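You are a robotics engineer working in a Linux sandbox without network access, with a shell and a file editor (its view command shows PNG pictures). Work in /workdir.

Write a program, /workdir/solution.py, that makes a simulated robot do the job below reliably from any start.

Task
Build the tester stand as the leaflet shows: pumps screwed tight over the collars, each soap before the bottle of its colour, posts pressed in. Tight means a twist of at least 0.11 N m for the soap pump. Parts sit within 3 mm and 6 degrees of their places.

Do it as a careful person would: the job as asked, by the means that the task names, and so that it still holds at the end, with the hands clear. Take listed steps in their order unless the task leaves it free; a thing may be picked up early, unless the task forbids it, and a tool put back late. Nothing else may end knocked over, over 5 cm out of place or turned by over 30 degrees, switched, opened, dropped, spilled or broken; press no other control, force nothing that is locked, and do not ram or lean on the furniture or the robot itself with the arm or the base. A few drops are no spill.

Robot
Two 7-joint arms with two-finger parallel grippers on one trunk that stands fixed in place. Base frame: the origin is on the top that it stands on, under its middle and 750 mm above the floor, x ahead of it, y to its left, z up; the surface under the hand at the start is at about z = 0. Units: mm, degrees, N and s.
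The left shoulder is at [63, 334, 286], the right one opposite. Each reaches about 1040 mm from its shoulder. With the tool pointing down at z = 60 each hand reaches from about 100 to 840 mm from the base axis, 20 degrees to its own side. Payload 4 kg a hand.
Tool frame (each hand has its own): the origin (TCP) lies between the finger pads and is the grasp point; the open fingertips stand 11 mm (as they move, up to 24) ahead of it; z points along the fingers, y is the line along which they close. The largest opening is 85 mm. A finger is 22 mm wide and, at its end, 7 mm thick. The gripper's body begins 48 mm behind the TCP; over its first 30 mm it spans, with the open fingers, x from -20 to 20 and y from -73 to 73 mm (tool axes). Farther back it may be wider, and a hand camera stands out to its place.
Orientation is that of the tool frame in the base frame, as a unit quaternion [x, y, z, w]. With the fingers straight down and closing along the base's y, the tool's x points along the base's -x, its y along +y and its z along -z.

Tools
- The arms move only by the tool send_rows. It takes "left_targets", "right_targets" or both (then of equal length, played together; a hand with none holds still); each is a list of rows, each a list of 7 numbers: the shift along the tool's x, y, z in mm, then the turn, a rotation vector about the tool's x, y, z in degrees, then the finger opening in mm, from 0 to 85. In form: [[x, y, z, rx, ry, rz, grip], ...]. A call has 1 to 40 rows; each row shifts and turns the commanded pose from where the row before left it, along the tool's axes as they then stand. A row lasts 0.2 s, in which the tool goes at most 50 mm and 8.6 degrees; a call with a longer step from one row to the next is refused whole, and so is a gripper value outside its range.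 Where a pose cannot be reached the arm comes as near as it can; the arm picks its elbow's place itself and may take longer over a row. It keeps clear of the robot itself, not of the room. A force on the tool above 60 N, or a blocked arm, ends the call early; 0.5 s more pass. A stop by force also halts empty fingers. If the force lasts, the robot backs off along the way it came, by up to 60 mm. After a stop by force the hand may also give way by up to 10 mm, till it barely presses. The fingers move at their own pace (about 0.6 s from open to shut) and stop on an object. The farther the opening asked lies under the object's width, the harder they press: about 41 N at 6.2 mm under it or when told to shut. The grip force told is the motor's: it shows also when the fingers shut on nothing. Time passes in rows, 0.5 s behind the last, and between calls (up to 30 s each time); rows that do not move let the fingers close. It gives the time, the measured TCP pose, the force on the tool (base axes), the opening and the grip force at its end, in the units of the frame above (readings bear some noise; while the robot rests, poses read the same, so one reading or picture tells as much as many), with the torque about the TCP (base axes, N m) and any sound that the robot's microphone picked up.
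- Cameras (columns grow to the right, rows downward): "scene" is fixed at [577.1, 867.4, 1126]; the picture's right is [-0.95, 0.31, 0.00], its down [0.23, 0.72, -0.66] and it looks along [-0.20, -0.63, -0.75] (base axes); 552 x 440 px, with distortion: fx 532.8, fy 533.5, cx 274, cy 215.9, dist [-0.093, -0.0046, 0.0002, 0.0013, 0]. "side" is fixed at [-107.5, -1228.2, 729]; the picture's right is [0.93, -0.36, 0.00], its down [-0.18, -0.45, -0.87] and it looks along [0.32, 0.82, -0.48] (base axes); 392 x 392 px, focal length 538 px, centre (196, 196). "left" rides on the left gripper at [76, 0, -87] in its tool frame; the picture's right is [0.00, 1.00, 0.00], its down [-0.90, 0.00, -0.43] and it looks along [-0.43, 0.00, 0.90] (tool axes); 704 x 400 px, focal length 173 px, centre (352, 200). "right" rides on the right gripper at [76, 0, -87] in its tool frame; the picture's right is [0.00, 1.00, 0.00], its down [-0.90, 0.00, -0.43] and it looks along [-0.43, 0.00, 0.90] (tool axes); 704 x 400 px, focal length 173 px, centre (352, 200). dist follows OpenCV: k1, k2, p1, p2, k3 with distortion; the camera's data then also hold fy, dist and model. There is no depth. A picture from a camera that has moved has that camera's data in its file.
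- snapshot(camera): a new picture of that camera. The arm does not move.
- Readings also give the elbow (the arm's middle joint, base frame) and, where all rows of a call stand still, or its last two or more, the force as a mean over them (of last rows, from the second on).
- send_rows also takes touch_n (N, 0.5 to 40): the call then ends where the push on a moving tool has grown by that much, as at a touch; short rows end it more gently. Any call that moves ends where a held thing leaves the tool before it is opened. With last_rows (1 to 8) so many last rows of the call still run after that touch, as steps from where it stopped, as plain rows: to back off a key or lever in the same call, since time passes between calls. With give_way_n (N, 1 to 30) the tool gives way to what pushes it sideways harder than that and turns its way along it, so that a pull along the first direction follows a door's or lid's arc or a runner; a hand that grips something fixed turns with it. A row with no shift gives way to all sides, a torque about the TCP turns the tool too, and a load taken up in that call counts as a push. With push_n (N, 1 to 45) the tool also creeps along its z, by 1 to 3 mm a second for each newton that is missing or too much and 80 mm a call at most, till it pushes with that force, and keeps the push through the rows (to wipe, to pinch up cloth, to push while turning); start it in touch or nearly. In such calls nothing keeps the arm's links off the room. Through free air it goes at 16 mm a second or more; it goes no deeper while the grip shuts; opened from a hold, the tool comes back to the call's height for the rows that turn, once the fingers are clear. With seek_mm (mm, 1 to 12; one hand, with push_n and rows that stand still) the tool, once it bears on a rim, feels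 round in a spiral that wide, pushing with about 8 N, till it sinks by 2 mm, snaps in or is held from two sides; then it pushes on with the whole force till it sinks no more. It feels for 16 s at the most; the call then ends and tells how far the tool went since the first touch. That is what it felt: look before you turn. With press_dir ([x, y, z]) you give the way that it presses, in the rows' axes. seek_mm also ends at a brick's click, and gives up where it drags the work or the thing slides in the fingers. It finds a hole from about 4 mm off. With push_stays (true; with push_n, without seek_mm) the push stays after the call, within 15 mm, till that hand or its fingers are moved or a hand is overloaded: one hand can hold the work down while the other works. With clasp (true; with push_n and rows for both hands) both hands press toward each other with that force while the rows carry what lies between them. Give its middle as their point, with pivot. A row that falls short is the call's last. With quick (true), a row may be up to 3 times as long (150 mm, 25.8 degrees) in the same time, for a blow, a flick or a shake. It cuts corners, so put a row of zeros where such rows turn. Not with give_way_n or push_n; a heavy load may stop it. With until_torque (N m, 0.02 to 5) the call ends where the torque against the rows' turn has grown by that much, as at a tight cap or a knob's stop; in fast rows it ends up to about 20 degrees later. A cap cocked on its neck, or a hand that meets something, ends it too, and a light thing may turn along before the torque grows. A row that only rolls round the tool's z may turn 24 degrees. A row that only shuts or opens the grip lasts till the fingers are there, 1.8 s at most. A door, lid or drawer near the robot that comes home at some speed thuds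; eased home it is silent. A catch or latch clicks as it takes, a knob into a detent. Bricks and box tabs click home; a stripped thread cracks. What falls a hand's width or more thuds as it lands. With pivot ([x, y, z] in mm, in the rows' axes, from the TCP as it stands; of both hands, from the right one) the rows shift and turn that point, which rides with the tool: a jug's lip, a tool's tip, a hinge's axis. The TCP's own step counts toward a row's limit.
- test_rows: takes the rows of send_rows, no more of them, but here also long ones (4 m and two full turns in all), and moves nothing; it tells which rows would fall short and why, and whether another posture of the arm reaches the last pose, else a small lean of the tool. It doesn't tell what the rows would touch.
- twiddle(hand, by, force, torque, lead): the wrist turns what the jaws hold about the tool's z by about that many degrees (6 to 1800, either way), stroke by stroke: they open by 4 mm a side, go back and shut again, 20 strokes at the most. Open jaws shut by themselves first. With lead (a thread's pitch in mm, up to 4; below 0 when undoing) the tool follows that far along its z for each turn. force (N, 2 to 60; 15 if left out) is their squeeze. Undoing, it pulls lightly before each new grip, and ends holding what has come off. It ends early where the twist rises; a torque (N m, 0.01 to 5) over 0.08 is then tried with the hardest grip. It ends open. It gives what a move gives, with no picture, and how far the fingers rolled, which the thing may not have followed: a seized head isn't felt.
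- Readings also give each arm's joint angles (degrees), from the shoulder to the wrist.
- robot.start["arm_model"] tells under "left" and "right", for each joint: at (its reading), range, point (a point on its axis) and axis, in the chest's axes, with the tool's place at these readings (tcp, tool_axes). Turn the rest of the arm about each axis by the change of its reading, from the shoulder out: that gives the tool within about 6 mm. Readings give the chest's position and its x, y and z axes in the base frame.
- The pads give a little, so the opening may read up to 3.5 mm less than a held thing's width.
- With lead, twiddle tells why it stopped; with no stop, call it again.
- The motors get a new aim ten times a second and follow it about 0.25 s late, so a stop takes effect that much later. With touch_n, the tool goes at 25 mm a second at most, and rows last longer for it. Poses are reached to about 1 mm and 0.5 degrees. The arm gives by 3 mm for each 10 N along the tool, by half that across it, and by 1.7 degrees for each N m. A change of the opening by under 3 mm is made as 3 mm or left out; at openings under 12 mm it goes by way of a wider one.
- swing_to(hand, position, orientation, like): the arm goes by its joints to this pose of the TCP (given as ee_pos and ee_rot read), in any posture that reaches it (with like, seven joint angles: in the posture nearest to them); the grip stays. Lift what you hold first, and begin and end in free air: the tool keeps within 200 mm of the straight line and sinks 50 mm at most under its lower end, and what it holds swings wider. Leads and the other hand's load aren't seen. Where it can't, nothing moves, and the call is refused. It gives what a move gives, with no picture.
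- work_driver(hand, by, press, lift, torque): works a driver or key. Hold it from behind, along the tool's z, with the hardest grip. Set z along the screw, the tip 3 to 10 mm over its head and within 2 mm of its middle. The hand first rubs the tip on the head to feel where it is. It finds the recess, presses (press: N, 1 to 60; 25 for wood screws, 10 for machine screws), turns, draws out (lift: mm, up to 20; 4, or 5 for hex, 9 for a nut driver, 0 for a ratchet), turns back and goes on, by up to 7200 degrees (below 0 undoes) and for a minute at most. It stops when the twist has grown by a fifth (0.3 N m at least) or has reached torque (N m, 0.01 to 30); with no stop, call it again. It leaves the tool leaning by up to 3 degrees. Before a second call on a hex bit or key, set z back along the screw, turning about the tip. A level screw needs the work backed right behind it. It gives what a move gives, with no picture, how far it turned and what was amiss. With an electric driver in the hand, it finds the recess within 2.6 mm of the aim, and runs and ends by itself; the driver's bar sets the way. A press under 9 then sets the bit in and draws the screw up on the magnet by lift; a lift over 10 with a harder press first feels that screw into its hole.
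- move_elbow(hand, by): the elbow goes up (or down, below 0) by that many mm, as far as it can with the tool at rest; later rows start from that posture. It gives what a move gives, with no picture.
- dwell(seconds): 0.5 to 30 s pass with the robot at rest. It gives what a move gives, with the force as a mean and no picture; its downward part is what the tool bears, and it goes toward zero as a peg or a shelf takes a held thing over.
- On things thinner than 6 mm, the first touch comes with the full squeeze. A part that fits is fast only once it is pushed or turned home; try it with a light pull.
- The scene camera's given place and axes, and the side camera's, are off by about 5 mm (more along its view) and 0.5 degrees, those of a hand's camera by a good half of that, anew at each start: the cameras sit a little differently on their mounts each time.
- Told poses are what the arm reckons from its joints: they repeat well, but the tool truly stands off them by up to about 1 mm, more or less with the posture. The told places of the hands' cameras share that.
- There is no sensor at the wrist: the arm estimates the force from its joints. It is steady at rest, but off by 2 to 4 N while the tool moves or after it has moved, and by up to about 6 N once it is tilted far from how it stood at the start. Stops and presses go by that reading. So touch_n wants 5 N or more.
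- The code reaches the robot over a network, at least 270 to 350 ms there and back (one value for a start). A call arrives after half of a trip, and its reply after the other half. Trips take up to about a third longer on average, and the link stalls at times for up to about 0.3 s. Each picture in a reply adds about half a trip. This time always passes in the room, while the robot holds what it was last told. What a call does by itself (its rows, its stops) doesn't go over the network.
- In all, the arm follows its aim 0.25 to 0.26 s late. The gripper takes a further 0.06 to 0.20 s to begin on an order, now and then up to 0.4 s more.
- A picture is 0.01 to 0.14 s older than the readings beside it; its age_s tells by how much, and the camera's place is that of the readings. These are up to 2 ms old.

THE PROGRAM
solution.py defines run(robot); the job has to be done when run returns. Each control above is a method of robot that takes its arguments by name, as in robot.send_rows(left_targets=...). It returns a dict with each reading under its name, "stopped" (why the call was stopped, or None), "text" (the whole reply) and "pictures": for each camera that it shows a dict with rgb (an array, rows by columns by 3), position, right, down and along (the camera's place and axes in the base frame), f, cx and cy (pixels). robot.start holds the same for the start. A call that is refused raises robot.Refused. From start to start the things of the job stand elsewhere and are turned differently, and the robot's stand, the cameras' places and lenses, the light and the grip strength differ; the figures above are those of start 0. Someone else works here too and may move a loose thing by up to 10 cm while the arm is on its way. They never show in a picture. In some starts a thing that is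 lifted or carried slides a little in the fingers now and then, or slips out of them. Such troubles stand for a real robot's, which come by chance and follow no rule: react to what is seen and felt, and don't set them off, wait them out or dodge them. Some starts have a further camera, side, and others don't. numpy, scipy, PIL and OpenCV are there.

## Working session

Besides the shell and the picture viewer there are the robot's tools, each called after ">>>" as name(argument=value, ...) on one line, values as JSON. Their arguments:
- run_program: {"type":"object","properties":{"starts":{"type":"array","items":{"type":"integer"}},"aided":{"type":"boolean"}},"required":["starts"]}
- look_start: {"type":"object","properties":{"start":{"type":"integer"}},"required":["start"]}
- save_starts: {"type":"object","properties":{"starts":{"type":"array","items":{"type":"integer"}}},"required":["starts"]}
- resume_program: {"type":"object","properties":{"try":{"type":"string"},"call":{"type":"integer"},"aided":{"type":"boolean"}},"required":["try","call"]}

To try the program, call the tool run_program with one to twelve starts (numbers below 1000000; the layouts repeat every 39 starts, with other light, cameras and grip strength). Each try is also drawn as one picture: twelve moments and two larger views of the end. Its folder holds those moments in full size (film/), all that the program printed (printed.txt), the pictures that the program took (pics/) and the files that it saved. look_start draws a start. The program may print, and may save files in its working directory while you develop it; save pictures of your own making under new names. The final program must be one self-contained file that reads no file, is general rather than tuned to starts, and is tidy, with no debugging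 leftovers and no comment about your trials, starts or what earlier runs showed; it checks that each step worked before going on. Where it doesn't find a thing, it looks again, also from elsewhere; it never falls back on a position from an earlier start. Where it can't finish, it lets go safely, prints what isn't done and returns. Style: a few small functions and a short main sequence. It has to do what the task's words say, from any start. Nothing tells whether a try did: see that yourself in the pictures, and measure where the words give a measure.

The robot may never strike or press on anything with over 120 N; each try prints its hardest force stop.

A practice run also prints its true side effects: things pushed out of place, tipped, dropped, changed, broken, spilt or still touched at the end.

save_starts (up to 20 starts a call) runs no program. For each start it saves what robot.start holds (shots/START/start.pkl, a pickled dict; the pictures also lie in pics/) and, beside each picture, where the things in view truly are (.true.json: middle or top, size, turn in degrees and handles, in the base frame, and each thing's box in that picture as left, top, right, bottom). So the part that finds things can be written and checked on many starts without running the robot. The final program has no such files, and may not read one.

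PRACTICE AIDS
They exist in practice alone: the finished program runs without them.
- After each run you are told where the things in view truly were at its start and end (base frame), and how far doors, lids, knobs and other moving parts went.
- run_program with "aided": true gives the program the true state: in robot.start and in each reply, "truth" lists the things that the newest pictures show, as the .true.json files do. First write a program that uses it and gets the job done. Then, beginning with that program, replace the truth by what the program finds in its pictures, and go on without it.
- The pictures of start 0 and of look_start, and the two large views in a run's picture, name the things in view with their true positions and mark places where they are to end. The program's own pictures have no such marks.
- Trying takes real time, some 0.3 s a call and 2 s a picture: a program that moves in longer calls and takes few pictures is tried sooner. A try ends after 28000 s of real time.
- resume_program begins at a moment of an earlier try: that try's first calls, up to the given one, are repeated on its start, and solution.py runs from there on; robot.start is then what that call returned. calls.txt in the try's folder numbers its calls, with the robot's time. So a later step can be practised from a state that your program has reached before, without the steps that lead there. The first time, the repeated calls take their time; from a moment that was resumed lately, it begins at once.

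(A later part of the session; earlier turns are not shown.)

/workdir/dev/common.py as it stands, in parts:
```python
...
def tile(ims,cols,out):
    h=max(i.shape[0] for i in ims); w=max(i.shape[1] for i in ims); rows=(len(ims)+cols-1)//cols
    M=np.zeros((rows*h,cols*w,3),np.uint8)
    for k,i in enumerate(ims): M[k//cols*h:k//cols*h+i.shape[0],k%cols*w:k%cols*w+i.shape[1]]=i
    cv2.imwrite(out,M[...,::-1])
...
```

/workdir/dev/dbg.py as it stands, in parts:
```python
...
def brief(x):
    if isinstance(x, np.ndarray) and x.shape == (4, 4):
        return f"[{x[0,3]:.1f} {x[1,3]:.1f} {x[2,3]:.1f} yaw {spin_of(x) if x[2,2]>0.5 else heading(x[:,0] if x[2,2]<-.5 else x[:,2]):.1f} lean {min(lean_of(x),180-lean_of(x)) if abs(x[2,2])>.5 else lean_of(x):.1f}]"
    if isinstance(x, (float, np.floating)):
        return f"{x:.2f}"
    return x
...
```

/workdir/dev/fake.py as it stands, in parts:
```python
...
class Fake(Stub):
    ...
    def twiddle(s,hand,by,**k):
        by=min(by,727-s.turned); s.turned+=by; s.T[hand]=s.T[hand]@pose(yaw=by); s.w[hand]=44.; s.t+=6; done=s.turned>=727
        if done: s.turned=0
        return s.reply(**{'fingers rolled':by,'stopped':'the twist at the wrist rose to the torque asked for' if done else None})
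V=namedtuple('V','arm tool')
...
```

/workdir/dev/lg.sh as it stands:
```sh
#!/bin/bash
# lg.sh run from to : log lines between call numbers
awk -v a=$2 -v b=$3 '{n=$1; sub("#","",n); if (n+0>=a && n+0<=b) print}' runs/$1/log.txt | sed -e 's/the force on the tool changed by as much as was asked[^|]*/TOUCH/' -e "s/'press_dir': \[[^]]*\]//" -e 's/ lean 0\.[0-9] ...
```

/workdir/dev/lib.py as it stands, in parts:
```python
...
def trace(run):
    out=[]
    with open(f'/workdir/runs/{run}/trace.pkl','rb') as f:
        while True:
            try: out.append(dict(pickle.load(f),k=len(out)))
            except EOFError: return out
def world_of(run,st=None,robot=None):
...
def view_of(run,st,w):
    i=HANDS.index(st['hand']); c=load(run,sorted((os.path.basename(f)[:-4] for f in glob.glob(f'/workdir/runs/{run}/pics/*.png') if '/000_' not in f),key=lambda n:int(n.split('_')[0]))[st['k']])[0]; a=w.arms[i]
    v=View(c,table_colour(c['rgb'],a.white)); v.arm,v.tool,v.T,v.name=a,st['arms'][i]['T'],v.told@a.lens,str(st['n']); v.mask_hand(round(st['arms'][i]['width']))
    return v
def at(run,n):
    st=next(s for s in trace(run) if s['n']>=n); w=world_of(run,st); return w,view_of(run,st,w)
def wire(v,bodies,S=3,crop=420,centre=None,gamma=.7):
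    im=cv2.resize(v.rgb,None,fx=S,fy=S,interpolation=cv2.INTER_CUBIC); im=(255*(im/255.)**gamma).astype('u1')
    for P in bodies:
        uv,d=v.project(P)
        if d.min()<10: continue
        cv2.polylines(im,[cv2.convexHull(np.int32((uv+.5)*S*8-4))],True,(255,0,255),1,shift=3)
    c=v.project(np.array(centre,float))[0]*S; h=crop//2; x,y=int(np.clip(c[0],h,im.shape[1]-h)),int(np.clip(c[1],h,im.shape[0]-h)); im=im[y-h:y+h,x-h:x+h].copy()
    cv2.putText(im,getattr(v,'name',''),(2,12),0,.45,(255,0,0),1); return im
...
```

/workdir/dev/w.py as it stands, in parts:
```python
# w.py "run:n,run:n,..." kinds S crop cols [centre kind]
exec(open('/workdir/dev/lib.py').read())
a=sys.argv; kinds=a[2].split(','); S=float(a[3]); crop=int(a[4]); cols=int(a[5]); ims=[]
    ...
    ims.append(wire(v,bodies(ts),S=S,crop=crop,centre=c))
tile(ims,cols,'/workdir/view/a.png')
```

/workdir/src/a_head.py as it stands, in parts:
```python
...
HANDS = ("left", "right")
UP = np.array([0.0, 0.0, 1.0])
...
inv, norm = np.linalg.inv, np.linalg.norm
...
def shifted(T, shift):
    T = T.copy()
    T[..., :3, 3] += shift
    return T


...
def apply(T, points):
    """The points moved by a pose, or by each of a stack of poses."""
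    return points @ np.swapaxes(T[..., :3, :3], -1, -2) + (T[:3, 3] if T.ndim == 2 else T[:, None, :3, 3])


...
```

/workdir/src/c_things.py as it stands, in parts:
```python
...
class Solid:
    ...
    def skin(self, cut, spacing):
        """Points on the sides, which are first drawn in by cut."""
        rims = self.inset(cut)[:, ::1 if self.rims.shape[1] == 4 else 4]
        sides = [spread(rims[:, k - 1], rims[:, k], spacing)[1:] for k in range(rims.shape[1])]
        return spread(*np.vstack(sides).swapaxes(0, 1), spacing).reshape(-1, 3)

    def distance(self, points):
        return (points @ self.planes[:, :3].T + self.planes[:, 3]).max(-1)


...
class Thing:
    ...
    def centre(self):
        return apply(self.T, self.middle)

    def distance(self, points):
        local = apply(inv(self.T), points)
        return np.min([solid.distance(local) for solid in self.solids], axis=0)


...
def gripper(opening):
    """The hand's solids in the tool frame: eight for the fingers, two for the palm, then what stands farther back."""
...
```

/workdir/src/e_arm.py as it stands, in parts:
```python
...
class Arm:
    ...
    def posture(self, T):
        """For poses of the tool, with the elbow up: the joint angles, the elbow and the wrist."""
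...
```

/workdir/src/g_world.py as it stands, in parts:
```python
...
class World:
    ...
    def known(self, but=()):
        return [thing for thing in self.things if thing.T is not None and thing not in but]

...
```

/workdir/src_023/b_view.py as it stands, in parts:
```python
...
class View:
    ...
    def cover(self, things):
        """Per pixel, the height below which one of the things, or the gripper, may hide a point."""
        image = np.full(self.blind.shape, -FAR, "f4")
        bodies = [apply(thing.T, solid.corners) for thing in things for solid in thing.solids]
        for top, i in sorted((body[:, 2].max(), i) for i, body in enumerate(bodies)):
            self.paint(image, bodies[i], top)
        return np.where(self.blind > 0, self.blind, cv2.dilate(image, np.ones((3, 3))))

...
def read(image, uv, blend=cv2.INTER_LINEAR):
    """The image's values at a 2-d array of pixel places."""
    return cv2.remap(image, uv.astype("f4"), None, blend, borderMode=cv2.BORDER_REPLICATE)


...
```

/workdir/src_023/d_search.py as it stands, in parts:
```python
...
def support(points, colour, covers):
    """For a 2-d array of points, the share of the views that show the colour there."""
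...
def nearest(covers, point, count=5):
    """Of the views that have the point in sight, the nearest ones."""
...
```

```bash
cd /workdir && grep -n "TROUBLE" runs/024_start*/log.txt | cut -c1-200; dev/lg.sh 024_start9 60 95 200
```

```text
runs/024_start0/log.txt:356:#210 t647 c59 TROUBLE post at [100, 79] the post does not go into its place 
runs/024_start10/log.txt:368:#216 t672 c59 TROUBLE post at [100, 79] the post does not go into its place 
runs/024_start10/log.txt:408:#243 t736 c63 TROUBLE sign at [0, 79] there is no way for the left arm 
runs/024_start10/log.txt:412:#245 t739 c65 TROUBLE sign at [0, 79] there is no way for the left arm 
runs/024_start10/log.txt:416:#247 t744 c67 TROUBLE sign at [0, 79] there is no way for the left arm 
runs/024_start10/log.txt:420:#249 t748 c68 TROUBLE sign at [0, 79] there is no way for the left arm 
runs/024_start10/log.txt:424:#251 t752 c70 TROUBLE sign at [0, 79] there is no way for the left arm 
runs/024_start10/log.txt:428:#253 t756 c71 TROUBLE sign at [0, 79] there is no way for the left arm 
runs/024_start10/log.txt:432:#255 t760 c73 TROUBLE sign at [0, 79] there is no way for the left arm 
runs/024_start5/log.txt:100:#52 t161 c31 TROUBLE collar at [-34, 19] the fingers did not get hold of the collar 
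runs/024_start8/log.txt:73:#37 t125 c27 TROUBLE pink bottle at [-34, 19] the pink bottle slipped out of the fingers 
runs/024_start8/log.txt:110:#60 t168 c33 TROUBLE pink bottle at [-34, 19] the fingers did not get hold of the pink bottle 
runs/024_start8/log.txt:125:#68 t185 c35 TROUBLE pink bottle at [-34, 19] the pink bottle is not where it was 
runs/024_start8/log.txt:150:#84 t212 c40 TROUBLE pink bottle at [-34, 19] the pink bottle is not where it was 
runs/024_start8/log.txt:180:#104 t249 c45 TROUBLE pink bottle at [-34, 19] the fingers did not get hold of the pink bottle 
runs/024_start8/log.txt:191:#110 t262 c46 TROUBLE pink bottle at [-34, 19] the pink bottle is not where it was 
runs/024_start8/log.txt:221:#129 t305 c51 TROUBLE pink bottle at [-34, 19] the pink bottle is not where it was 
runs/024_start8/log.txt:397:#239 t557 c73 TROUBLE sign at [0, 79] the sign is not where it was 
runs/024_start9/log.txt:135:#72 t218 c36 TROUBLE pump at [-34, 19] the fingers met something on their way to the pump 
runs/024_start9/log.txt:154:#85 t244 c40 TROUBLE pump at [-34, 19] the fingers met something on their way to the pump 
 60 t187 l [245.5 3.0 106.8 yaw -63.2 lean 9.8] w43.7 F[-1.1 -0.7 0.7] q3 -19 q7 -10 
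 61 t189 l [245.8 3.5 164.1 yaw -63.2 lean 9.6] w43.7 F[0.4 0.6 0. ] q3 -21 q7 -8 
 62 l look
#62 t189 track 0.89 [-0.1 0.1] ERR [ 0.2 -1.2 -0. ] tilt 0 -0.05
#62 t189 host 0.80 [-0.1 -0. ] 
#62 t189 sits collar 0.69 ERR [ 0.6 -1.8 0. ] tilt 0 0.35 1.65 0.71 [-0.7 1.4 0. ]
#62 t189 STEP pump at [-34, 19] [557.3 617.1 13.8 yaw 118.4 lean 92.4] [3. 6.3 5.4] inf None
 63 t201 l [545.9 637.8 155.1 yaw -61.6 lean 47.4] w85.0 F[ 0.7 -3.3 1.8] q3 -36 q7 111 
 64 l look
#64 t201 find pump 0.59 [557.5 615.4 13.4 yaw 118.9 lean 90.4] moved 1.75 1
#64 t201 plan pump [557.5 615.4 13.1 yaw 118.9 lean 90.1] 2.72 left [546.3 635.6 25.1 yaw -61.1 lean 45.1] [257.0 8.2 121.5 yaw 11.5 lean 45.0] 28.70
 65 t204 l [485.7 601.4 95.1 yaw -61.4 lean 45.4] w85.0 F[ 2.4 -2.4 -0.3] q3 -36 q7 118 
 66 l look
 67 t207 l [608.6 668.0 233.3 yaw -60.6 lean 44.7] w85.0 F[-0.5 -3.1 1.7] q3 -34 q7 99 
 68 l look
 69 t211 l [546.0 636.5 147.1 yaw -61.6 lean 45.3] w85.0 F[ 1.2 -2.5 0.1] q3 -35 q7 111 
 70 l look
#70 t211 find pump 0.63 [557.4 615.4 15.2 yaw 118.8 lean 90.8] moved 2.05 1
#70 t211 plan pump [557.4 615.4 15.2 yaw 118.8 lean 90.7] 2.74 left [546.2 635.7 27.0 yaw -61.2 lean 45.7] [257.0 8.2 121.5 yaw 11.5 lean 45.0] 28.70
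 71 t213 l [546.2 636.4 147.0 yaw -61.6 lean 45.3] w38.2 F[ 1.2 -2.4 -0.2] q3 -35 q7 111 
 72 t218 l T8 [547.2 636.3 72.9 yaw -61.0 lean 45.2] w38.2 F[-0.1 -3.3 1.1] q3 -34 q7 114 stopped in row 19 (left hand): TOUCH
#72 t218 TROUBLE pump at [-34, 19] the fingers met something on their way to the pump 
 73 t219 l [547.3 635.9 73.2 yaw -60.7 lean 45.4] w46.4 F[ 0.3 -3.1 3.4] q3 -34 q7 114 
 74 t221 l [546.6 635.4 133.1 yaw -60.8 lean 45.6] w46.4 F[ 1.8 -2.7 -1.6] q3 -35 q7 111 
#74 t221 STEP pump at [-34, 19] [557.4 615.4 15.2 yaw 118.8 lean 90.7] [4.2 6.3 5.4] inf None
 75 t225 l [546.1 635.2 155.9 yaw -61.5 lean 45.7] w85.0 F[ 2.2 -2.3 0. ] q3 -36 q7 110 
 76 l look
#76 t225 find pump 0.61 [557.3 615.6 14.3 yaw 118.8 lean 90.0] moved 0.93 1
#76 t225 plan pump [557.3 615.6 13.9 yaw 118.8 lean 89.8] 4.20 left [546.2 635.7 26.0 yaw -61.2 lean 44.8] [257.0 8.2 121.5 yaw 11.5 lean 45.0] 28.70
 77 t228 l [483.7 602.0 96.6 yaw -61.1 lean 45.2] w85.0 F[ 1.2 -2.2 0.7] q3 -36 q7 118 
 78 l look
 79 t231 l move_ {'by': 35.36689689232236} [484.1 601.8 96.9 yaw -61.2 lean 45.0] w85.0 F[ 0.3 -2.4 2.7] q3 -9 q7 134 
 80 t234 l [608.5 669.0 232.3 yaw -61.0 lean 44.4] w85.0 F[ 0.2 -3.4 1.4] q3 -9 q7 106 
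 81 l look
 82 t237 l [545.9 636.0 147.7 yaw -61.0 lean 44.6] w85.0 F[ 1.8 -0.5 2.3] q3 -10 q7 122 
 83 l look
#83 t237 find pump 0.61 [557.4 615.4 14.6 yaw 118.9 lean 90.2] moved 0.78 1
#83 t237 plan pump [557.4 615.5 14.7 yaw 118.9 lean 90.2] 4.22 left [546.2 635.7 26.6 yaw -61.1 lean 45.2] [257.0 8.2 121.5 yaw 11.5 lean 45.0] 28.70
 84 t240 l [546.1 636.0 147.7 yaw -61.1 lean 44.6] w38.6 F[ 1.9 -0.6 2.3] q3 -10 q7 122 
 85 t244 l T8 [547.3 636.3 71.6 yaw -61.2 lean 44.6] w38.6 F[ 0.1 -4.5 1.2] q3 -10 q7 128 stopped in row 20 (left hand): TOUCH
#85 t244 TROUBLE pump at [-34, 19] the fingers met something on their way to the pump 
 86 t246 l [547.5 636.3 72.1 yaw -60.9 lean 45.0] w46.8 F[ 0.1 -2. 3. ] q3 -10 q7 128 
 87 t248 l [546.8 636.2 132.0 yaw -60.9 lean 45.3] w46.8 F[ 1. -2.1 1.2] q3 -10 q7 124 
#87 t248 STEP pump at [-34, 19] [259.5 384.0 16.0 yaw -104.8 lean 93.0] [5.7 6.3 5.4] 6.86 None
 88 t257 l [164.8 719.2 339.9 yaw 74.6] w46.8 F[-0.3 0.1 -0.9] q3 36 q7 9 
 89 t266 r [422.0 256.7 182.9 yaw 59.0 lean 20.3] w85.0 F[ 1.8 0.8 -0.2] q3 -5 q7 -2 
 90 t268 r [253.3 367.2 161.6 yaw 75.2 lean 22.9] w85.0 F[ 0.5 1. -1.7] q3 -8 q7 -4 
 91 r look
#91 t268 find pump 0.42 [259.8 384.2 15.9 yaw -104.8 lean 89.6] moved 0.35 1
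#91 t268 plan pump [259.8 383.7 15.3 yaw -104.8 lean 86.8] 4.48 right [254.7 364.4 30.4 yaw 75.2 lean 31.8] [254.5 -4.7 119.3 yaw -48.5 lean 55.0] 28.70
 92 t273 r [321.4 348.2 80.8 yaw 75.3 lean 31.9] w85.0 F[ 2. 0.6 -3.5] q3 -10 q7 2 
 93 r look
 94 t276 r [255.3 363.6 99.3 yaw 75.3 lean 31.8] w85.0 F[ 3.7 1. -1.7] q3 -5 q7 -5 
 95 r look
#95 t276 find pump 0.51 [260.1 383.7 16.3 yaw -104.3 lean 91.1] moved 1.03 1
#95 t276 plan pump [260.0 383.8 15.9 yaw -104.5 lean 91.7] 4.68 right [255.6 367.1 31.4 yaw 75.5 lean 21.7] [255.8 -6.2 115.3 yaw 131.5 lean 110.0] 28.70
```

```bash
cd /workdir && ls runs/024_start9 runs/024_start9/film; cat > dev/u8.py <<'E'
exec(open('/workdir/dev/lib.py').read())
w,v=at('024_start9',70); arm=v.arm
T=shifted(arm.T,UP*(72-arm.T[2,3]))
print(brief(T))
for i,s in enumerate(gripper(38)):
    P=apply(T,s.skin(0,5))
    d=sorted((round(float(t.distance(P).min()),1),repr(t),t.centre.round()) for t in w.known() if t.kind!='column')if 0 else sorted(((round(float(t.distance(P).min()),1),repr(t)) for t in w.known()))[:3]
    print(i,P[:,2].min().round(),d)
for t in w.known():
    if norm((t.centre-T[:3,3])[:2])<400: print(t,brief(t.T))
print(brief(w.table))
print(arm.posture(T))
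E
python3 dev/u8.py
```

```text
runs/024_start9:
calls.txt
film
film.png
log.txt
pics
printed.txt
solution.py
trace.pkl
world.pkl

runs/024_start9/film:
00_0s.png
01_34s.png
02_60s.png
03_111s.png
04_144s.png
05_187s.png
06_237s.png
07_306s.png
08_395s.png
09_518s.png
10_646s.png
11_779s.png
[546.0 636.5 72.0 yaw -61.6 lean 45.3]
0 48.0 [(25.4, 'pump'), (44.8, 'green carton'), (45.0, 'orange carton')]
1 48.0 [(26.0, 'pump'), (71.7, 'leaflet'), (91.4, 'green carton')]
2 73.0 [(25.7, 'green carton'), (38.5, 'orange carton'), (50.2, 'pump')]
3 73.0 [(52.5, 'pump'), (54.9, 'leaflet'), (85.1, 'green carton')]
4 77.0 [(25.7, 'green carton'), (32.8, 'orange carton'), (50.9, 'pump')]
5 77.0 [(23.0, 'leaflet'), (56.8, 'pump'), (58.3, 'green carton')]
6 108.0 [(55.5, 'green carton'), (55.5, 'orange carton'), (64.4, 'purple carton')]
7 108.0 [(26.0, 'leaflet'), (58.3, 'green carton'), (59.2, 'orange carton')]
8 91.0 [(41.3, 'green carton'), (41.8, 'orange carton'), (50.7, 'leaflet')]
9 107.0 [(54.9, 'orange carton'), (61.5, 'green carton'), (62.3, 'leaflet')]
10 88.0 [(36.4, 'orange carton'), (56.3, 'green carton'), (69.7, 'leaflet')]
11 176.0 [(78.7, 'leaflet'), (124.4, 'green carton'), (124.4, 'orange carton')]
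12 189.0 [(82.5, 'leaflet'), (136.7, 'green carton'), (136.7, 'green carton')]
13 145.0 [(92.9, 'green carton'), (92.9, 'orange carton'), (96.4, 'leaflet')]
leaflet [648.1 950.8 0.0 yaw -0.1 lean 0.0]
rack [479.6 340.0 0.0 yaw 83.0 lean 0.0]
post [472.5 281.9 4.0 yaw 81.5 lean 0.0]
purple carton [300.8 715.4 0.0 yaw 92.9 lean 0.0]
green carton [444.5 605.4 0.0 yaw -93.2 lean 0.0]
orange carton [301.0 605.3 0.0 yaw -91.6 lean 0.0]
purple carton [372.4 605.4 0.0 yaw -88.1 lean 0.0]
green carton [372.8 715.3 0.0 yaw 85.6 lean 0.0]
orange carton [444.4 715.5 0.0 yaw -88.6 lean 0.0]
teal bottle [240.9 420.5 0.0 yaw -174.7 lean 0.0]
collar [306.9 362.2 0.0 yaw -143.1 lean 0.0]
pump [557.5 615.4 13.1 yaw 118.9 lean 90.1]
pump [210.3 472.8 14.6 yaw 150.6 lean 90.9]
pump [259.5 384.0 16.0 yaw -104.8 lean 93.0]
[745.0 -530.0 0.0 yaw 0.0 lean 0.0]
(array([-52.8,  62.8,   0. ,  64. , -41.6,  78.8, 132.2]), array([286.5, 628. , 478.2]), array([438.7, 828.2, 289.7]))
```

View /workdir/runs/024_start9/pics/000_scene.png

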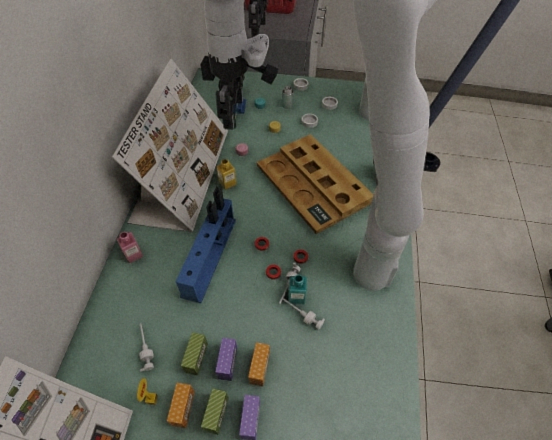

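```bash
cd /workdir && cat > dev/u8.py <<'E'
exec(open('/workdir/dev/lib.py').read())
import json
ims=[]
for run in ['024_start9','024_start1','024_start6','024_start3']:
    tr=trace(run)
    w=world_of(run)
    cs=[t for t in w.things if t.kind=='carton' and t.T is not None]
    c=np.mean([t.T[:3,3] for t in cs],0); c=c+w.table[:3,0]*130
    print(run,[ (t.colour,apply(inv(w.table),t.T[:3,3]).round()) for t in cs], [apply(inv(w.table),t.T[:3,3]).round() for t in w.things if t.kind=='leaflet'])
    sts=sorted(tr[:12],key=lambda s:norm(s['arms'][HANDS.index(s['hand'])]['T'][:2,3]-c[:2]))[:2]
    for st in sts:
        v=view_of(run,st,w); v.name=run+':'+v.name
        ims.append(wire(v,[],S=2.2,crop=440,centre=c,gamma=.7))
tile(ims,4,'/workdir/view/a.png')
E
python3 dev/u8.py; python3 - <<'E'
import json,glob
for f in ['shots/9/pics/000_scene.true.json']:
    import os
    print(os.listdir('/workdir/shots/9'), os.listdir('/workdir/shots/9/pics'))
E
```

```text
024_start9 [('purple', array([-444., 1245.,    0.])), ('green', array([-301., 1135.,    0.])), ('orange', array([-444., 1135.,    0.])), ('purple', array([-373., 1135.,    0.])), ('green', array([-372., 1245.,    0.])), ('orange', array([-301., 1246.,    0.]))] [array([-102.,  590.,    0.]), array([ -97., 1481.,    0.])]
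024_start1 [('purple', array([-376., 1125.,    0.])), ('green', array([-304., 1124.,    0.])), ('orange', array([-304., 1235.,    0.])), ('purple', array([-448., 1235.,    0.])), ('green', array([-376., 1235.,    0.])), ('orange', array([-448., 1125.,    0.]))] [array([-102.,  568.,    0.]), array([-101., 1471.,    0.])]
024_start6 [('purple', array([-455., 1234.,    0.])), ('green', array([-311., 1125.,    0.])), ('orange', array([-454., 1125.,    0.])), ('purple', array([-383., 1124.,    0.])), ('green', array([-383., 1234.,    0.])), ('orange', array([-312., 1233.,    0.]))] [array([-102.,  594.,    0.]), array([-109., 1470.,   -0.])]
024_start3 [('purple', array([-373., 1126.,    0.])), ('green', array([-302., 1126.,    0.])), ('orange', array([-302., 1236.,    0.])), ('purple', array([-445., 1236.,    0.])), ('green', array([-374., 1236.,    0.])), ('orange', array([-444., 1126.,    0.]))] [array([-100., 1471.,    0.]), array([-96., 555.,   0.])]
['start.pkl', 'pics'] ['000_scene.png', '000_left.json', '000_left.png', '000_side.true.json', '000_scene.json', '000_scene.true.json', '000_right.true.json', '000_right.png', '000_left.true.json', '000_side.json', '000_right.json', '000_side.png']
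```

View /workdir/view/a.png

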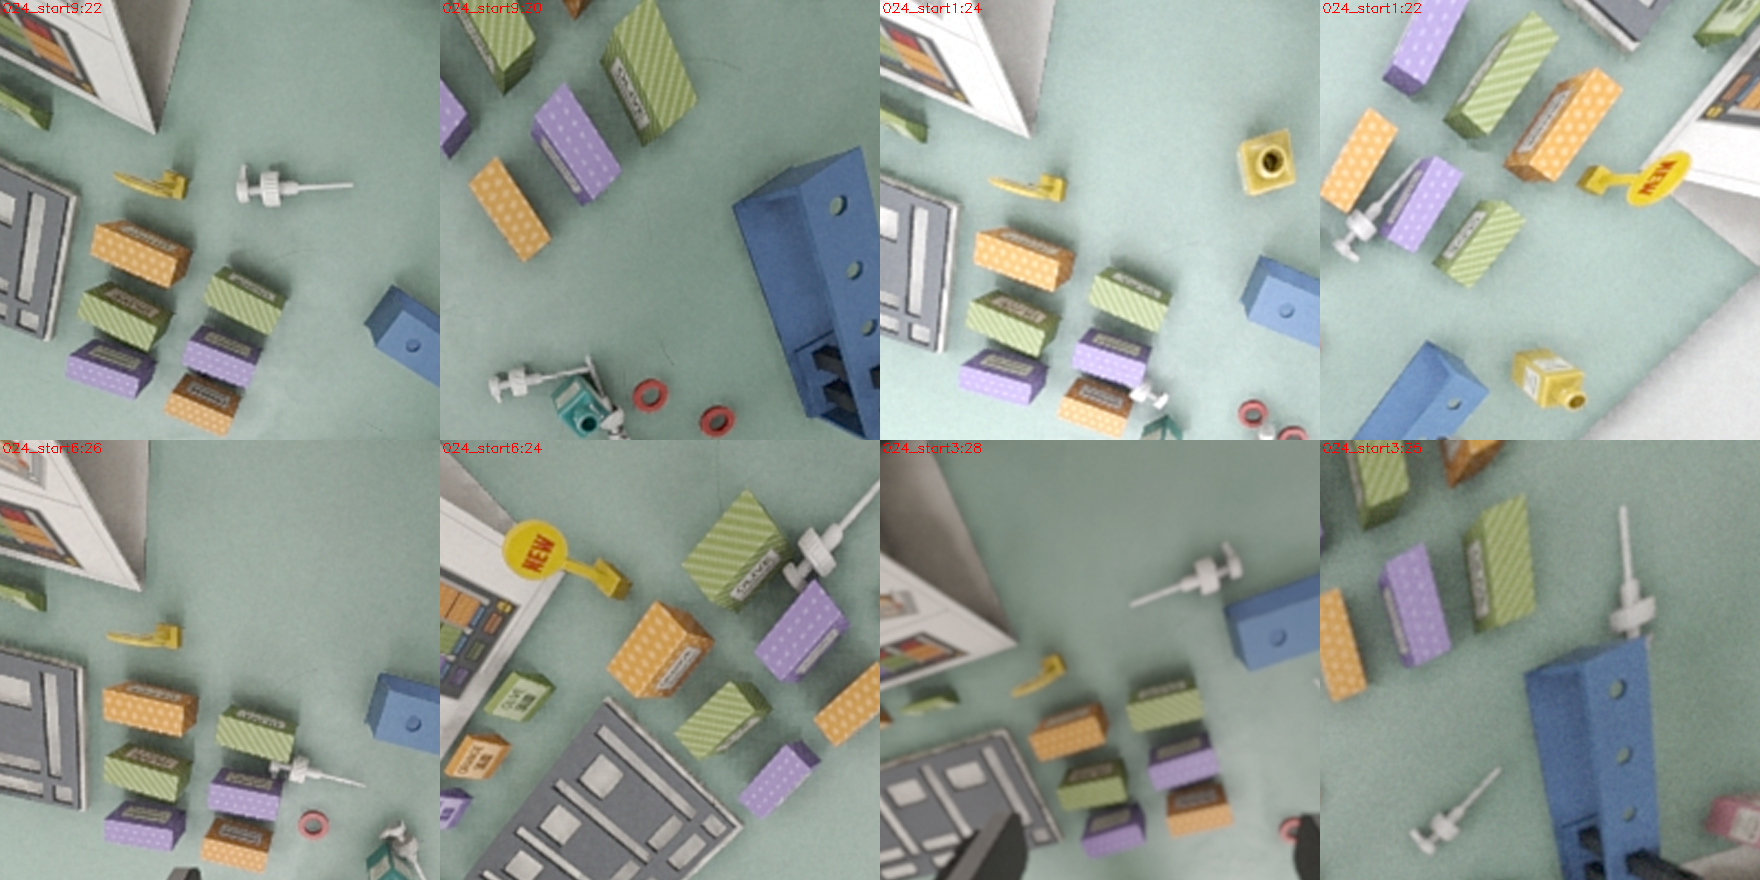

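```bash
cd /workdir && cat > dev/u8.py <<'E'
exec(open('/workdir/dev/lib.py').read())
run='024_start6'
tr=trace(run); w=world_of(run)
views=[view_of(run,st,w) for st in tr[:10]]
covers={v:v.cover([]) for v in views}
# voxel hull of yellow near the expected spot
g=np.mgrid[-280:-120:3.0,1170:1320:3.0,0:170:3.0].transpose(1,2,3,0)
P=apply(w.table,g.reshape(-1,3))
near=nearest(covers,P.mean(0),4)
s=support(P.reshape(g.shape[0]*g.shape[1],-1,3),'yellow',near).reshape(g.shape[:3])
for k in range(0,g.shape[2],3):
    m=s[:,:,k]>0.75
    if m.any():
        Q=g[:,:,k][m]; print(Q[0,2],m.sum(),Q.min(0)[:2],Q.max(0)[:2])
E
python3 dev/u8.py
```

```text
0.0 48 [-250. 1224.] [-232. 1245.]
9.0 53 [-250. 1221.] [-229. 1242.]
18.0 50 [-250. 1218.] [-232. 1239.]
27.0 35 [-247. 1215.] [-232. 1236.]
36.0 20 [-247. 1212.] [-238. 1233.]
45.0 9 [-244. 1224.] [-238. 1233.]
54.0 13 [-244. 1224.] [-238. 1236.]
63.0 22 [-244. 1215.] [-235. 1242.]
72.0 29 [-244. 1209.] [-235. 1245.]
81.0 22 [-244. 1206.] [-235. 1248.]
90.0 32 [-244. 1209.] [-235. 1248.]
99.0 17 [-241. 1215.] [-238. 1239.]
126.0 1 [-232. 1182.] [-232. 1182.]
135.0 1 [-232. 1185.] [-232. 1185.]
```

```bash
cd /workdir && dev/lg.sh 024_start8 28 52 260; grep -h "hold" runs/024_start8/log.txt | cut -c1-150; cat runs/024_start8/printed.txt | head -30; grep -c snap runs/024_start*/log.txt
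```

```text
 28 l look
#28 t82 find base 0.53 [410.4 -63.5 0.0 yaw -89.6] moved None 2
#28 t82 find leaflet 0.48 [652.7 -26.0 -0.0 yaw 1.2] moved None 7
#28 t82 find leaflet 0.36 [645.4 851.3 0.0 yaw 0.2] moved None 7
#28 t82 find rack 0.47 [491.4 281.7 0.0 yaw -94.0] moved None 1
#28 t82 find post 0.24 [487.3 223.8 4.0 yaw -90.8] moved None 4
#28 t82 find post 0.24 [483.9 178.4 4.0 yaw -91.4] moved None 4
#28 t82 find foot 0.30 [569.8 -382.8 0.0 yaw -97.7] moved None 1
#28 t82 find sign 0.16 [520.2 -52.5 5.0 yaw -89.7] moved None 6
#28 t82 find purple carton 0.35 [299.5 615.4 0.0 yaw 93.5] moved None 2
#28 t82 find green carton 0.44 [442.7 505.7 -0.0 yaw -92.2] moved None 2
#28 t82 find orange carton 0.45 [442.4 615.8 0.0 yaw 91.6] moved None 3
#28 t82 find purple carton 0.31 [371.2 506.0 0.0 yaw 92.3] moved None 1
#28 t82 find green carton 0.35 [370.7 615.6 0.0 yaw -93.8] moved None 1
#28 t82 find orange carton 0.33 [299.9 506.0 0.0 yaw -91.8] moved None 1
#28 t82 find yellow bottle 0.42 [381.7 375.8 0.0 yaw -116.9] moved None 2
#28 t82 find pink bottle 0.34 [652.5 261.6 0.0 yaw 168.4] moved None 1
#28 t82 find teal bottle 0.28 [315.1 426.3 0.0 yaw 173.4] moved None 2
#28 t82 find dish 0.58 [472.9 -524.4 -0.0 yaw 21.8] moved None 3
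#28 t82 find dish 0.51 [171.2 -275.7 0.0 yaw -68.4] moved None 3
#28 t82 find dish 0.48 [412.3 -408.8 0.0 yaw 105.6] moved None 2
#28 t82 find holder 0.57 [217.6 -431.3 -0.0 yaw -140.2] moved None 4
#28 t82 find yellow soap 0.72 [361.3 -573.2 0.0 yaw 102.2] moved None 1
#28 t82 find pink soap 0.61 [211.8 -66.6 0.0 yaw 61.2] moved None 1
#28 t82 find teal soap 0.68 [391.9 -274.4 0.0 yaw 119.0] moved None 1
#28 t82 find collar 0.78 [241.8 328.0 0.0 yaw 97.5] moved None 3
#28 t82 find collar 0.76 [120.6 132.2 0.0 yaw 97.2] moved None 2
#28 t82 find collar 0.75 [377.5 150.7 0.0 yaw 128.6] moved None 1
#28 t82 find pump 0.52 [605.6 367.9 17.4 yaw -50.5 lean 78.4] moved None 8
#28 t82 find pump 0.50 [414.9 313.6 15.8 yaw 49.9 lean 90.2] moved None 8
#28 t82 find pump 0.50 [278.7 186.4 15.6 yaw -127.1 lean 89.7] moved None 8
#28 t82 STEP pink bottle at [-34, 19] [652.5 261.6 0.0 yaw 168.4] [0.9] inf None
 29 t108 l [648.5 261.9 199.7 yaw -11.7 lean 20.3] w85.2 F[-1.3 0. 0.4] q3 11 q7 16 
 30 l look
#30 t108 find pink bottle 0.53 [651.7 261.5 0.0 yaw 167.6] moved 0.80 1
#30 t108 plan pink bottle [651.7 261.6 0.0 yaw 167.5] ERR [-0.3 0.6 0. ] tilt 0 0.47 left [651.7 261.6 70.3 yaw 77.5] [430.0 -27.6 82.3 yaw 0.4] 40
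 31 t113 l [651.3 261.3 120.6 yaw 77.6] w85.2 F[-0.5 -0.1 -0.6] q3 34 q7 -66 
 32 l look
#32 t113 find pink bottle 0.32 [652.8 262.4 0.0 yaw 168.1] moved 1.40 1
#32 t113 plan pink bottle [652.5 262.2 0.0 yaw 167.6] ERR [0.5 1.2 0. ] tilt 0 0.79 left [652.5 262.2 70.3 yaw 77.6] [430.0 -27.6 82.3 yaw 0.4] 40
 33 t115 l [651.4 261.4 120.5 yaw 77.5] w50.5 F[-0.6 -0.2 -0.4] q3 34 q7 -66 
 34 t118 l T8 [652.2 262.7 69.3 yaw 77.5] w50.5 F[-0.2 0.2 2.2] q3 32 q7 -65 
 35 t120 l [652.3 262.5 69.7 yaw 77.5] w40.0 F[-0.2 0.2 2.1] q3 32 q7 -65 
 36 t123 l T9 [652.5 262.0 114.6 yaw 77.5] w40.0 F[-0.5 0.4 -1.3] q3 33 q7 -66 
 37 t125 l [651.6 261.8 192.3 yaw 77.5] w0.0 F[ 0.1 -0.1 0.7] q3 34 q7 -69 stopped in row 5 (left hand): the held thing left the tool; the commanded pose is now the measured one
#37 t125 TROUBLE pink bottle at [-34, 19] the pink bottle slipped out of the fingers 
 38 t126 l [651.7 261.9 192.3 yaw 77.5] w8.0 F[0.1 0. 0.6] q3 34 q7 -69 
 39 t128 l [651.1 262.4 252.1 yaw 77.5] w8.0 F[-0.6 1. 1.1] q3 35 q7 -70 
 40 t133 l [576.2 373.7 235.2 yaw 5.0] w85.2 F[-0.2 -1. -0.6] q3 18 q7 8 
 41 l look
 42 t136 l [575.9 270.9 233.9 yaw -6.5] w85.2 F[-0.1 1.6 -0.7] q3 16 q7 7 
 43 l look
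 44 t138 l [546.1 270.5 233.2 yaw -7.0] w85.2 F[-0.3 0.6 -0.1] q3 16 q7 7 
 45 l look
 46 t141 l [456.5 272.5 234.2 yaw -8.4] w85.2 F[ 1. 1.6 -0.2] q3 15 q7 6 
 47 l look
 48 t144 l [579.8 164.5 232.9 yaw -17.6] w85.2 F[-0.9 1.5 0. ] q3 11 q7 5 
 49 l look
#49 t144 find pump 0.47 [545.6 340.9 15.0 yaw -71.7 lean 88.9] moved 65.78 6
#49 t144 find pink bottle 0.15 [641.8 337.4 0.0 yaw -11.6] moved None 2
#49 t144 find pink bottle 0.15 [641.6 337.7 0.0 yaw -12.1] moved 0.26 3
#49 t144 find pump 0.48 [545.6 340.9 15.1 yaw -71.9 lean 89.4] moved 0.15 1
#49 t144 STEP pink bottle at [-34, 19] [641.6 337.7 0.0 yaw -12.1] [0.2] inf None
 50 t150 l [638.9 338.7 200.1 yaw -12.0 lean 10.0] w85.2 F[-1.5 -0.1 -0.3] q3 12 q7 22 
 51 l look
#51 t150 find pink bottle 0.16 [650.0 331.4 -0.0 yaw 170.1] moved 10.48 3
#51 t150 plan pink bottle [650.2 331.4 0.0 yaw 169.9] ERR [ 5.2 -24.6 26. ] tilt 90 0.40 left [649.7 329.0 70.1 yaw -100.1 lean 10.0] [432.4 -27.6 82.1 yaw 0.4 lean 10.0] 40
 52 t155 l [650.3 328.7 119.4 yaw -100.3 lean 10.1] w85.2 F[-0.7 0.8 0.7] q3 -3 q7 88 
#28 t82 c16 find holder 0.57  [217.6 -431.3 -0.0 yaw -140.2 lean 0.0] moved None 4
#60 t168 c33 TROUBLE pink bottle at [-34, 19] the fingers did not get hold of the pink bottle 
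#104 t249 c45 TROUBLE pink bottle at [-34, 19] the fingers did not get hold of the pink bottle 
#152 t359 c59 hold dish 0.48 ERR [-1.1  0.1 -1.3] tilt 1 [ 0.   0.1 -0.8] -0.00
#154 t362 c59 hold dish 0.46 ERR [-0.8 -0.4 -0.2] tilt 0 [-0.   0.  -0.1] 0.01
#170 t406 c64 hold pink soap 0.53 ERR [ 0.7 -0.3  0.8] tilt 1 [ 0.  -0.   0.8] -0.02
#172 t409 c64 hold pink soap 0.46 ERR [0.9 0.  0.7] tilt 0 [ 0.  -0.   0.9] -0.01
#177 t418 c65 STEP holder at [112, 19] [217.6 -431.3 -0.0 yaw -140.2 lean 0.0]  [1.2] inf None
#179 t424 c65 find holder 0.86  [216.5 -430.7 -0.0 yaw -140.1 lean 0.0] moved 1.23 1
#179 t424 c66 plan holder [216.3 -430.3 -0.0 yaw -140.1 lean 0.0] ERR [-0.7  0.7 28.5] tilt 0 1.05 left [220.1 -424.9 56.5 yaw -125.1 lean 30.0] [424.
#182 t430 c66 find holder 0.88  [216.1 -430.5 -0.0 yaw -140.0 lean 0.0] moved 0.30 1
#182 t430 c66 plan holder [216.1 -430.5 -0.0 yaw -139.5 lean 0.0] ERR [-0.9  0.5 28.5] tilt 0 1.05 left [219.8 -425.0 56.5 yaw -124.5 lean 30.0] [424.
#188 t448 c67 hold holder 1.00 ERR [ 0.5  0.5 26.2] tilt 0 [-0.2 -0.  -2.3] -0.07
#190 t450 c67 hold holder 1.00 ERR [ 0.8  0.1 25.8] tilt 0 [-0.3 -0.   0. ] -0.12
#195 t460 c67 sits holder 1.00 ERR [ 0.   0.7 30.4] tilt 0 0.81 2.02 0.44 [0.4 0.1 1.9]
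#205 t486 c69 hold post 0.42  [0.  0.1 0.7] -0.01
#207 t489 c69 hold post 0.14  [ 0.   0.  -0.2] -0.00
#224 t530 c71 hold post 0.62  [ 0.  -0.   1.6] 0.07
#226 t533 c71 hold post 0.36  [ 0.  -0.  -0.3] 0.03
#270 t622 c78 hold sign 0.72 ERR [-0.7  0.8 -0.4] tilt 0 [ 0.   0.1 -0.1] 0.00
#272 t624 c78 hold sign 0.67 ERR [ 0.1  0.9 -2.2] tilt 0 [ 0.   0.  -2.1] -0.01
pink bottle at [-34, 19]: the pink bottle slipped out of the fingers
pink bottle at [-34, 19]: the fingers did not get hold of the pink bottle
pink bottle at [-34, 19]: the pink bottle is not where it was
pink bottle at [-34, 19]: the pink bottle is not where it was
pink bottle at [-34, 19]: the fingers did not get hold of the pink bottle
pink bottle at [-34, 19]: the pink bottle is not where it was
pink bottle at [-34, 19]: the pink bottle is not where it was
sign at [0, 79]: the sign is not where it was
not done: [pink bottle at [-34, 19], collar at [-34, 19], pump at [-34, 19]]
{'t': 647.2, 'n': 283, 'pics': 95} 79
runs/024_start0/log.txt:2
runs/024_start1/log.txt:2
runs/024_start10/log.txt:2
runs/024_start11/log.txt:2
runs/024_start12/log.txt:2
runs/024_start2/log.txt:2
runs/024_start3/log.txt:2
runs/024_start5/log.txt:2
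runs/024_start6/log.txt:2
runs/024_start7/log.txt:2
runs/024_start8/log.txt:2
runs/024_start9/log.txt:2
```

```bash
cd /workdir && grep -h -E "^#[0-9]+ t[0-9]+ c[0-9]+ (seat|stroke|pump) " runs/024_start{0,1,2,3,5,6}/log.txt | sed -e 's/the twist at the wrist rose to the torque asked for/TQ/' | cut -c1-150; dev/lg.sh 024_start1 95 112 200
```

```text
#83 t241 c38 pump 1.00 0.99  0.00 [0.1 -0.0 88.2 yaw 145.1 lean 0.3] nozzle 144.00 145.14
#89 t276 c39 seat 131.86 -0.03  -0.83 [-0.2  1.2]
#94 t295 c39 stroke -180.00 180.00  180.00 None [-0.7  2.1 -2.4]
#98 t317 c40 stroke -180.00 180.00  360.00 None [-1.9  2.5 -1.4]
#103 t340 c40 stroke -180.00 180.00  540.00 None [-0.4  2.  -0.6]
#107 t362 c41 stroke -180.00 180.00  720.00 None [-0.9  2.6 -1. ]
#111 t385 c41 stroke -180.00 2.00  722.00 TQ [-0.5  0.1 -0.2]
#114 t390 c42 pump 0.97 0.99  0.00 [0.4 -0.3 82.6 yaw -107.9 lean 2.2] nozzle -111.00 -107.90
#85 t257 c37 pump 0.98 0.99  0.00 [0.1 -0.6 88.1 yaw 42.4 lean 2.0] nozzle 135.00 132.45
#91 t278 c37 seat 144.55 5.77  -0.23 [-2.4 -1.1]
#96 t296 c38 stroke -180.00 180.00  180.00 None [-1.5  1.1 -1.8]
#101 t320 c38 stroke -180.00 180.00  360.00 None [-1.1  0.7 -2.1]
#105 t341 c39 stroke -180.00 180.00  540.00 None [-2.4  0.1 -1.2]
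#109 t362 c39 stroke -180.00 180.00  720.00 None [-1.3  0.8 -1.3]
#114 t389 c40 stroke -180.00 3.00  723.00 TQ [ 0.1 -0.  -1.1]
#117 t393 c40 pump 1.00 0.99  0.00 [-0.3 -0.4 81.9 yaw 161.2 lean 0.2] nozzle -108.00 -108.77
#88 t264 c39 pump 1.00 0.99  0.00 [-0.9 -0.1 88.0 yaw -106.8 lean 0.4] nozzle 72.00 73.21
#94 t302 c39 seat -156.21 -0.93  -1.93 [-0.2  1.7]
#99 t325 c40 stroke -180.00 180.00  180.00 None [-0.2  0.5 -1. ]
#103 t346 c40 stroke -180.00 180.00  360.00 None [ 0.   1.  -1.6]
#107 t367 c41 stroke -180.00 180.00  540.00 None [ 1.2  0.7 -1.1]
#111 t392 c41 stroke -180.00 12.00  552.00 TQ [-0.6 -0.3 -0.6]
#114 t399 c42 pump 1.00 0.99  0.00 [-0.6 0.1 81.9 yaw -115.9 lean 0.4] nozzle 63.00 64.11
#86 t257 c38 pump 0.99 0.99  0.00 [1.1 -1.6 88.7 yaw -164.4 lean 2.1] nozzle -72.00 -74.42
#92 t290 c38 seat -8.58 0.17  -1.43 [1.8 0.2]
#97 t309 c39 stroke -180.00 180.00  180.00 None [-0.2 -0.1 -1.7]
#101 t330 c39 stroke -180.00 180.00  360.00 None [-0.   0.3 -1.9]
#105 t351 c39 stroke -180.00 180.00  540.00 None [-0.1  0.4 -1.2]
#109 t395 c40 stroke -180.00 143.00  683.00 TQ [-0.5 -0.2 -1.3]
#112 t400 c40 pump 1.00 0.99  0.00 [0.2 -0.7 81.8 yaw -172.8 lean 0.8] nozzle -81.00 -82.79
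#92 t273 c43 pump 0.99 0.99  0.00 [0.5 0.1 87.2 yaw 105.5 lean 0.6] nozzle 105.00 105.47
#98 t306 c43 seat 171.53 0.97  -0.53 [ 0.6 -1.2]
#103 t325 c44 stroke -180.00 180.00  180.00 None [-0.  -0.8 -2.1]
#107 t347 c44 stroke -180.00 180.00  360.00 None [ 0.3 -0.2 -1.4]
#111 t369 c45 stroke -180.00 180.00  540.00 None [ 0.7 -0.3 -1.4]
#115 t391 c46 stroke -180.00 180.00  720.00 None [ 0.4 -0.8  0.3]
#119 t414 c46 stroke -180.00 12.00  732.00 TQ [-0.4 -0.5 -0.6]
#122 t421 c47 pump 1.00 0.99  0.00 [-0.0 0.6 80.6 yaw -110.7 lean 0.2] nozzle -111.00 -110.66
#102 t292 c54 pump 0.53 0.51  0.00 [-0.9 1.0 89.2 yaw -21.7 lean 1.4] nozzle 69.00 68.28
#108 t326 c55 seat -151.28 -0.33  -5.83 [-3.4 -0.8]
#113 t349 c55 stroke -180.00 180.00  180.00 None [-0.4  0.6 -1.3]
#117 t370 c56 stroke -180.00 180.00  360.00 None [-1.6  0.8 -1. ]
#121 t391 c56 stroke -180.00 180.00  540.00 None [-1.3  0.6 -1.6]
#125 t412 c57 stroke -180.00 180.00  720.00 None [-1.2  0.4 -1.9]
#130 t438 c57 stroke -180.00 2.00  722.00 TQ [ 0.6 -0.2  0.2]
#133 t443 c58 pump 1.00 0.99  0.00 [-0.2 -0.3 80.9 yaw 178.5 lean 0.4] nozzle -90.00 -91.54
 95 t286 l T8 [370.4 33.9 125.8 yaw 6.8] w44.5 F[ 1.1 -0.5 1.1] q3 -8 q7 -55 
 96 t296 l twidd {'by': 180.0, 'force': 15, 'torque': 0.18, 'lead': 3.0} [368.6 34.5 124.7 yaw -172.8] w42.4 F[ 0. -0.1 0.7] q3 -51 q7 95 fingers rolled: 180.0 | strokes: 2
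#96 t296 stroke -180.00 180.00 180.00 None [-1.5 1.1 -1.8]
 97 t298 l [368.9 34.9 175.2 yaw -172.8] w42.4 F[-0.8 0.8 -0.9] q3 -55 q7 99 
 98 t300 l move_ {'by': 37.68660017831894} [368.9 34.7 174.8 yaw -172.8] w42.4 F[-0.2 -0.5 -0.2] q3 -20 q7 119 
 99 t307 l [370.7 33.4 184.6 yaw 6.9] w42.4 F[-0.3 -0.1 0.6] q3 21 q7 -40 
 100 t310 l T8 [369.2 32.9 124.3 yaw 6.7] w42.4 F[-0.9 0. 1. ] q3 20 q7 -38 
 101 t320 l twidd {'by': 180.0, 'force': 15, 'torque': 0.18, 'lead': 3.0} [369.0 34.1 122.9 yaw -173.0] w42.4 F[ 1.4 0.2 -0.3] q3 -39 q7 103 fingers rolled: 180.0 | strokes: 2
#101 t320 stroke -180.00 180.00 360.00 None [-1.1 0.7 -2.1]
 102 t322 l [368.7 33.7 173.3 yaw -173.0] w42.4 F[0. 0.2 0.3] q3 -43 q7 106 
 103 t328 l [370.0 33.2 182.1 yaw 6.8] w42.4 F[-0.3 0.3 -0.1] q3 1 q7 -50 
 104 t331 l T8 [370.4 34.4 123.6 yaw 6.7] w42.4 F[ 0. -0.1 1.2] q3 1 q7 -50 
 105 t341 l twidd {'by': 180.0, 'force': 15, 'torque': 0.18, 'lead': 3.0} [367.7 33.5 122.3 yaw -173.0] w42.4 F[-1.1 -0.1 0.6] q3 -47 q7 97 fingers rolled: 180.0 | strokes: 2
#105 t341 stroke -180.00 180.00 540.00 None [-2.4 0.1 -1.2]
 106 t343 l [367.6 33.5 172.8 yaw -173.0] w42.4 F[ 0.6 -0.3 -0.5] q3 -51 q7 100 
 107 t349 l [369.8 33.3 180.7 yaw 7.0] w42.4 F[ 0.5 -1.1 0.6] q3 -5 q7 -53 
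 108 t353 l T8 [370.2 33.4 122.0 yaw 6.9] w42.4 F[-0.6 -0.4 0. ] q3 -5 q7 -54 
 109 t362 l twidd {'by': 180.0, 'force': 15, 'torque': 0.18, 'lead': 3.0} [368.8 34.2 120.7 yaw -173.2] w42.4 F[-0.9 -0.8 0.4] q3 -50 q7 95 fingers rolled: 180.0 | strokes: 2
#109 t362 stroke -180.00 180.00 720.00 None [-1.3 0.8 -1.3]
 110 t364 l [369.1 33.5 170.5 yaw -173.2] w42.4 F[-0.2 -0.1 -0.2] q3 -53 q7 99 
 111 t367 l move_ {'by': 36.759904724752346} [369.0 33.6 170.4 yaw -173.2] w42.4 F[-0.5 -0.8 0. ] q3 -20 q7 119 
 112 t373 l [369.5 34.0 180.2 yaw 7.1] w42.4 F[ 0.3 -1.1 1.8] q3 24 q7 -39 
```

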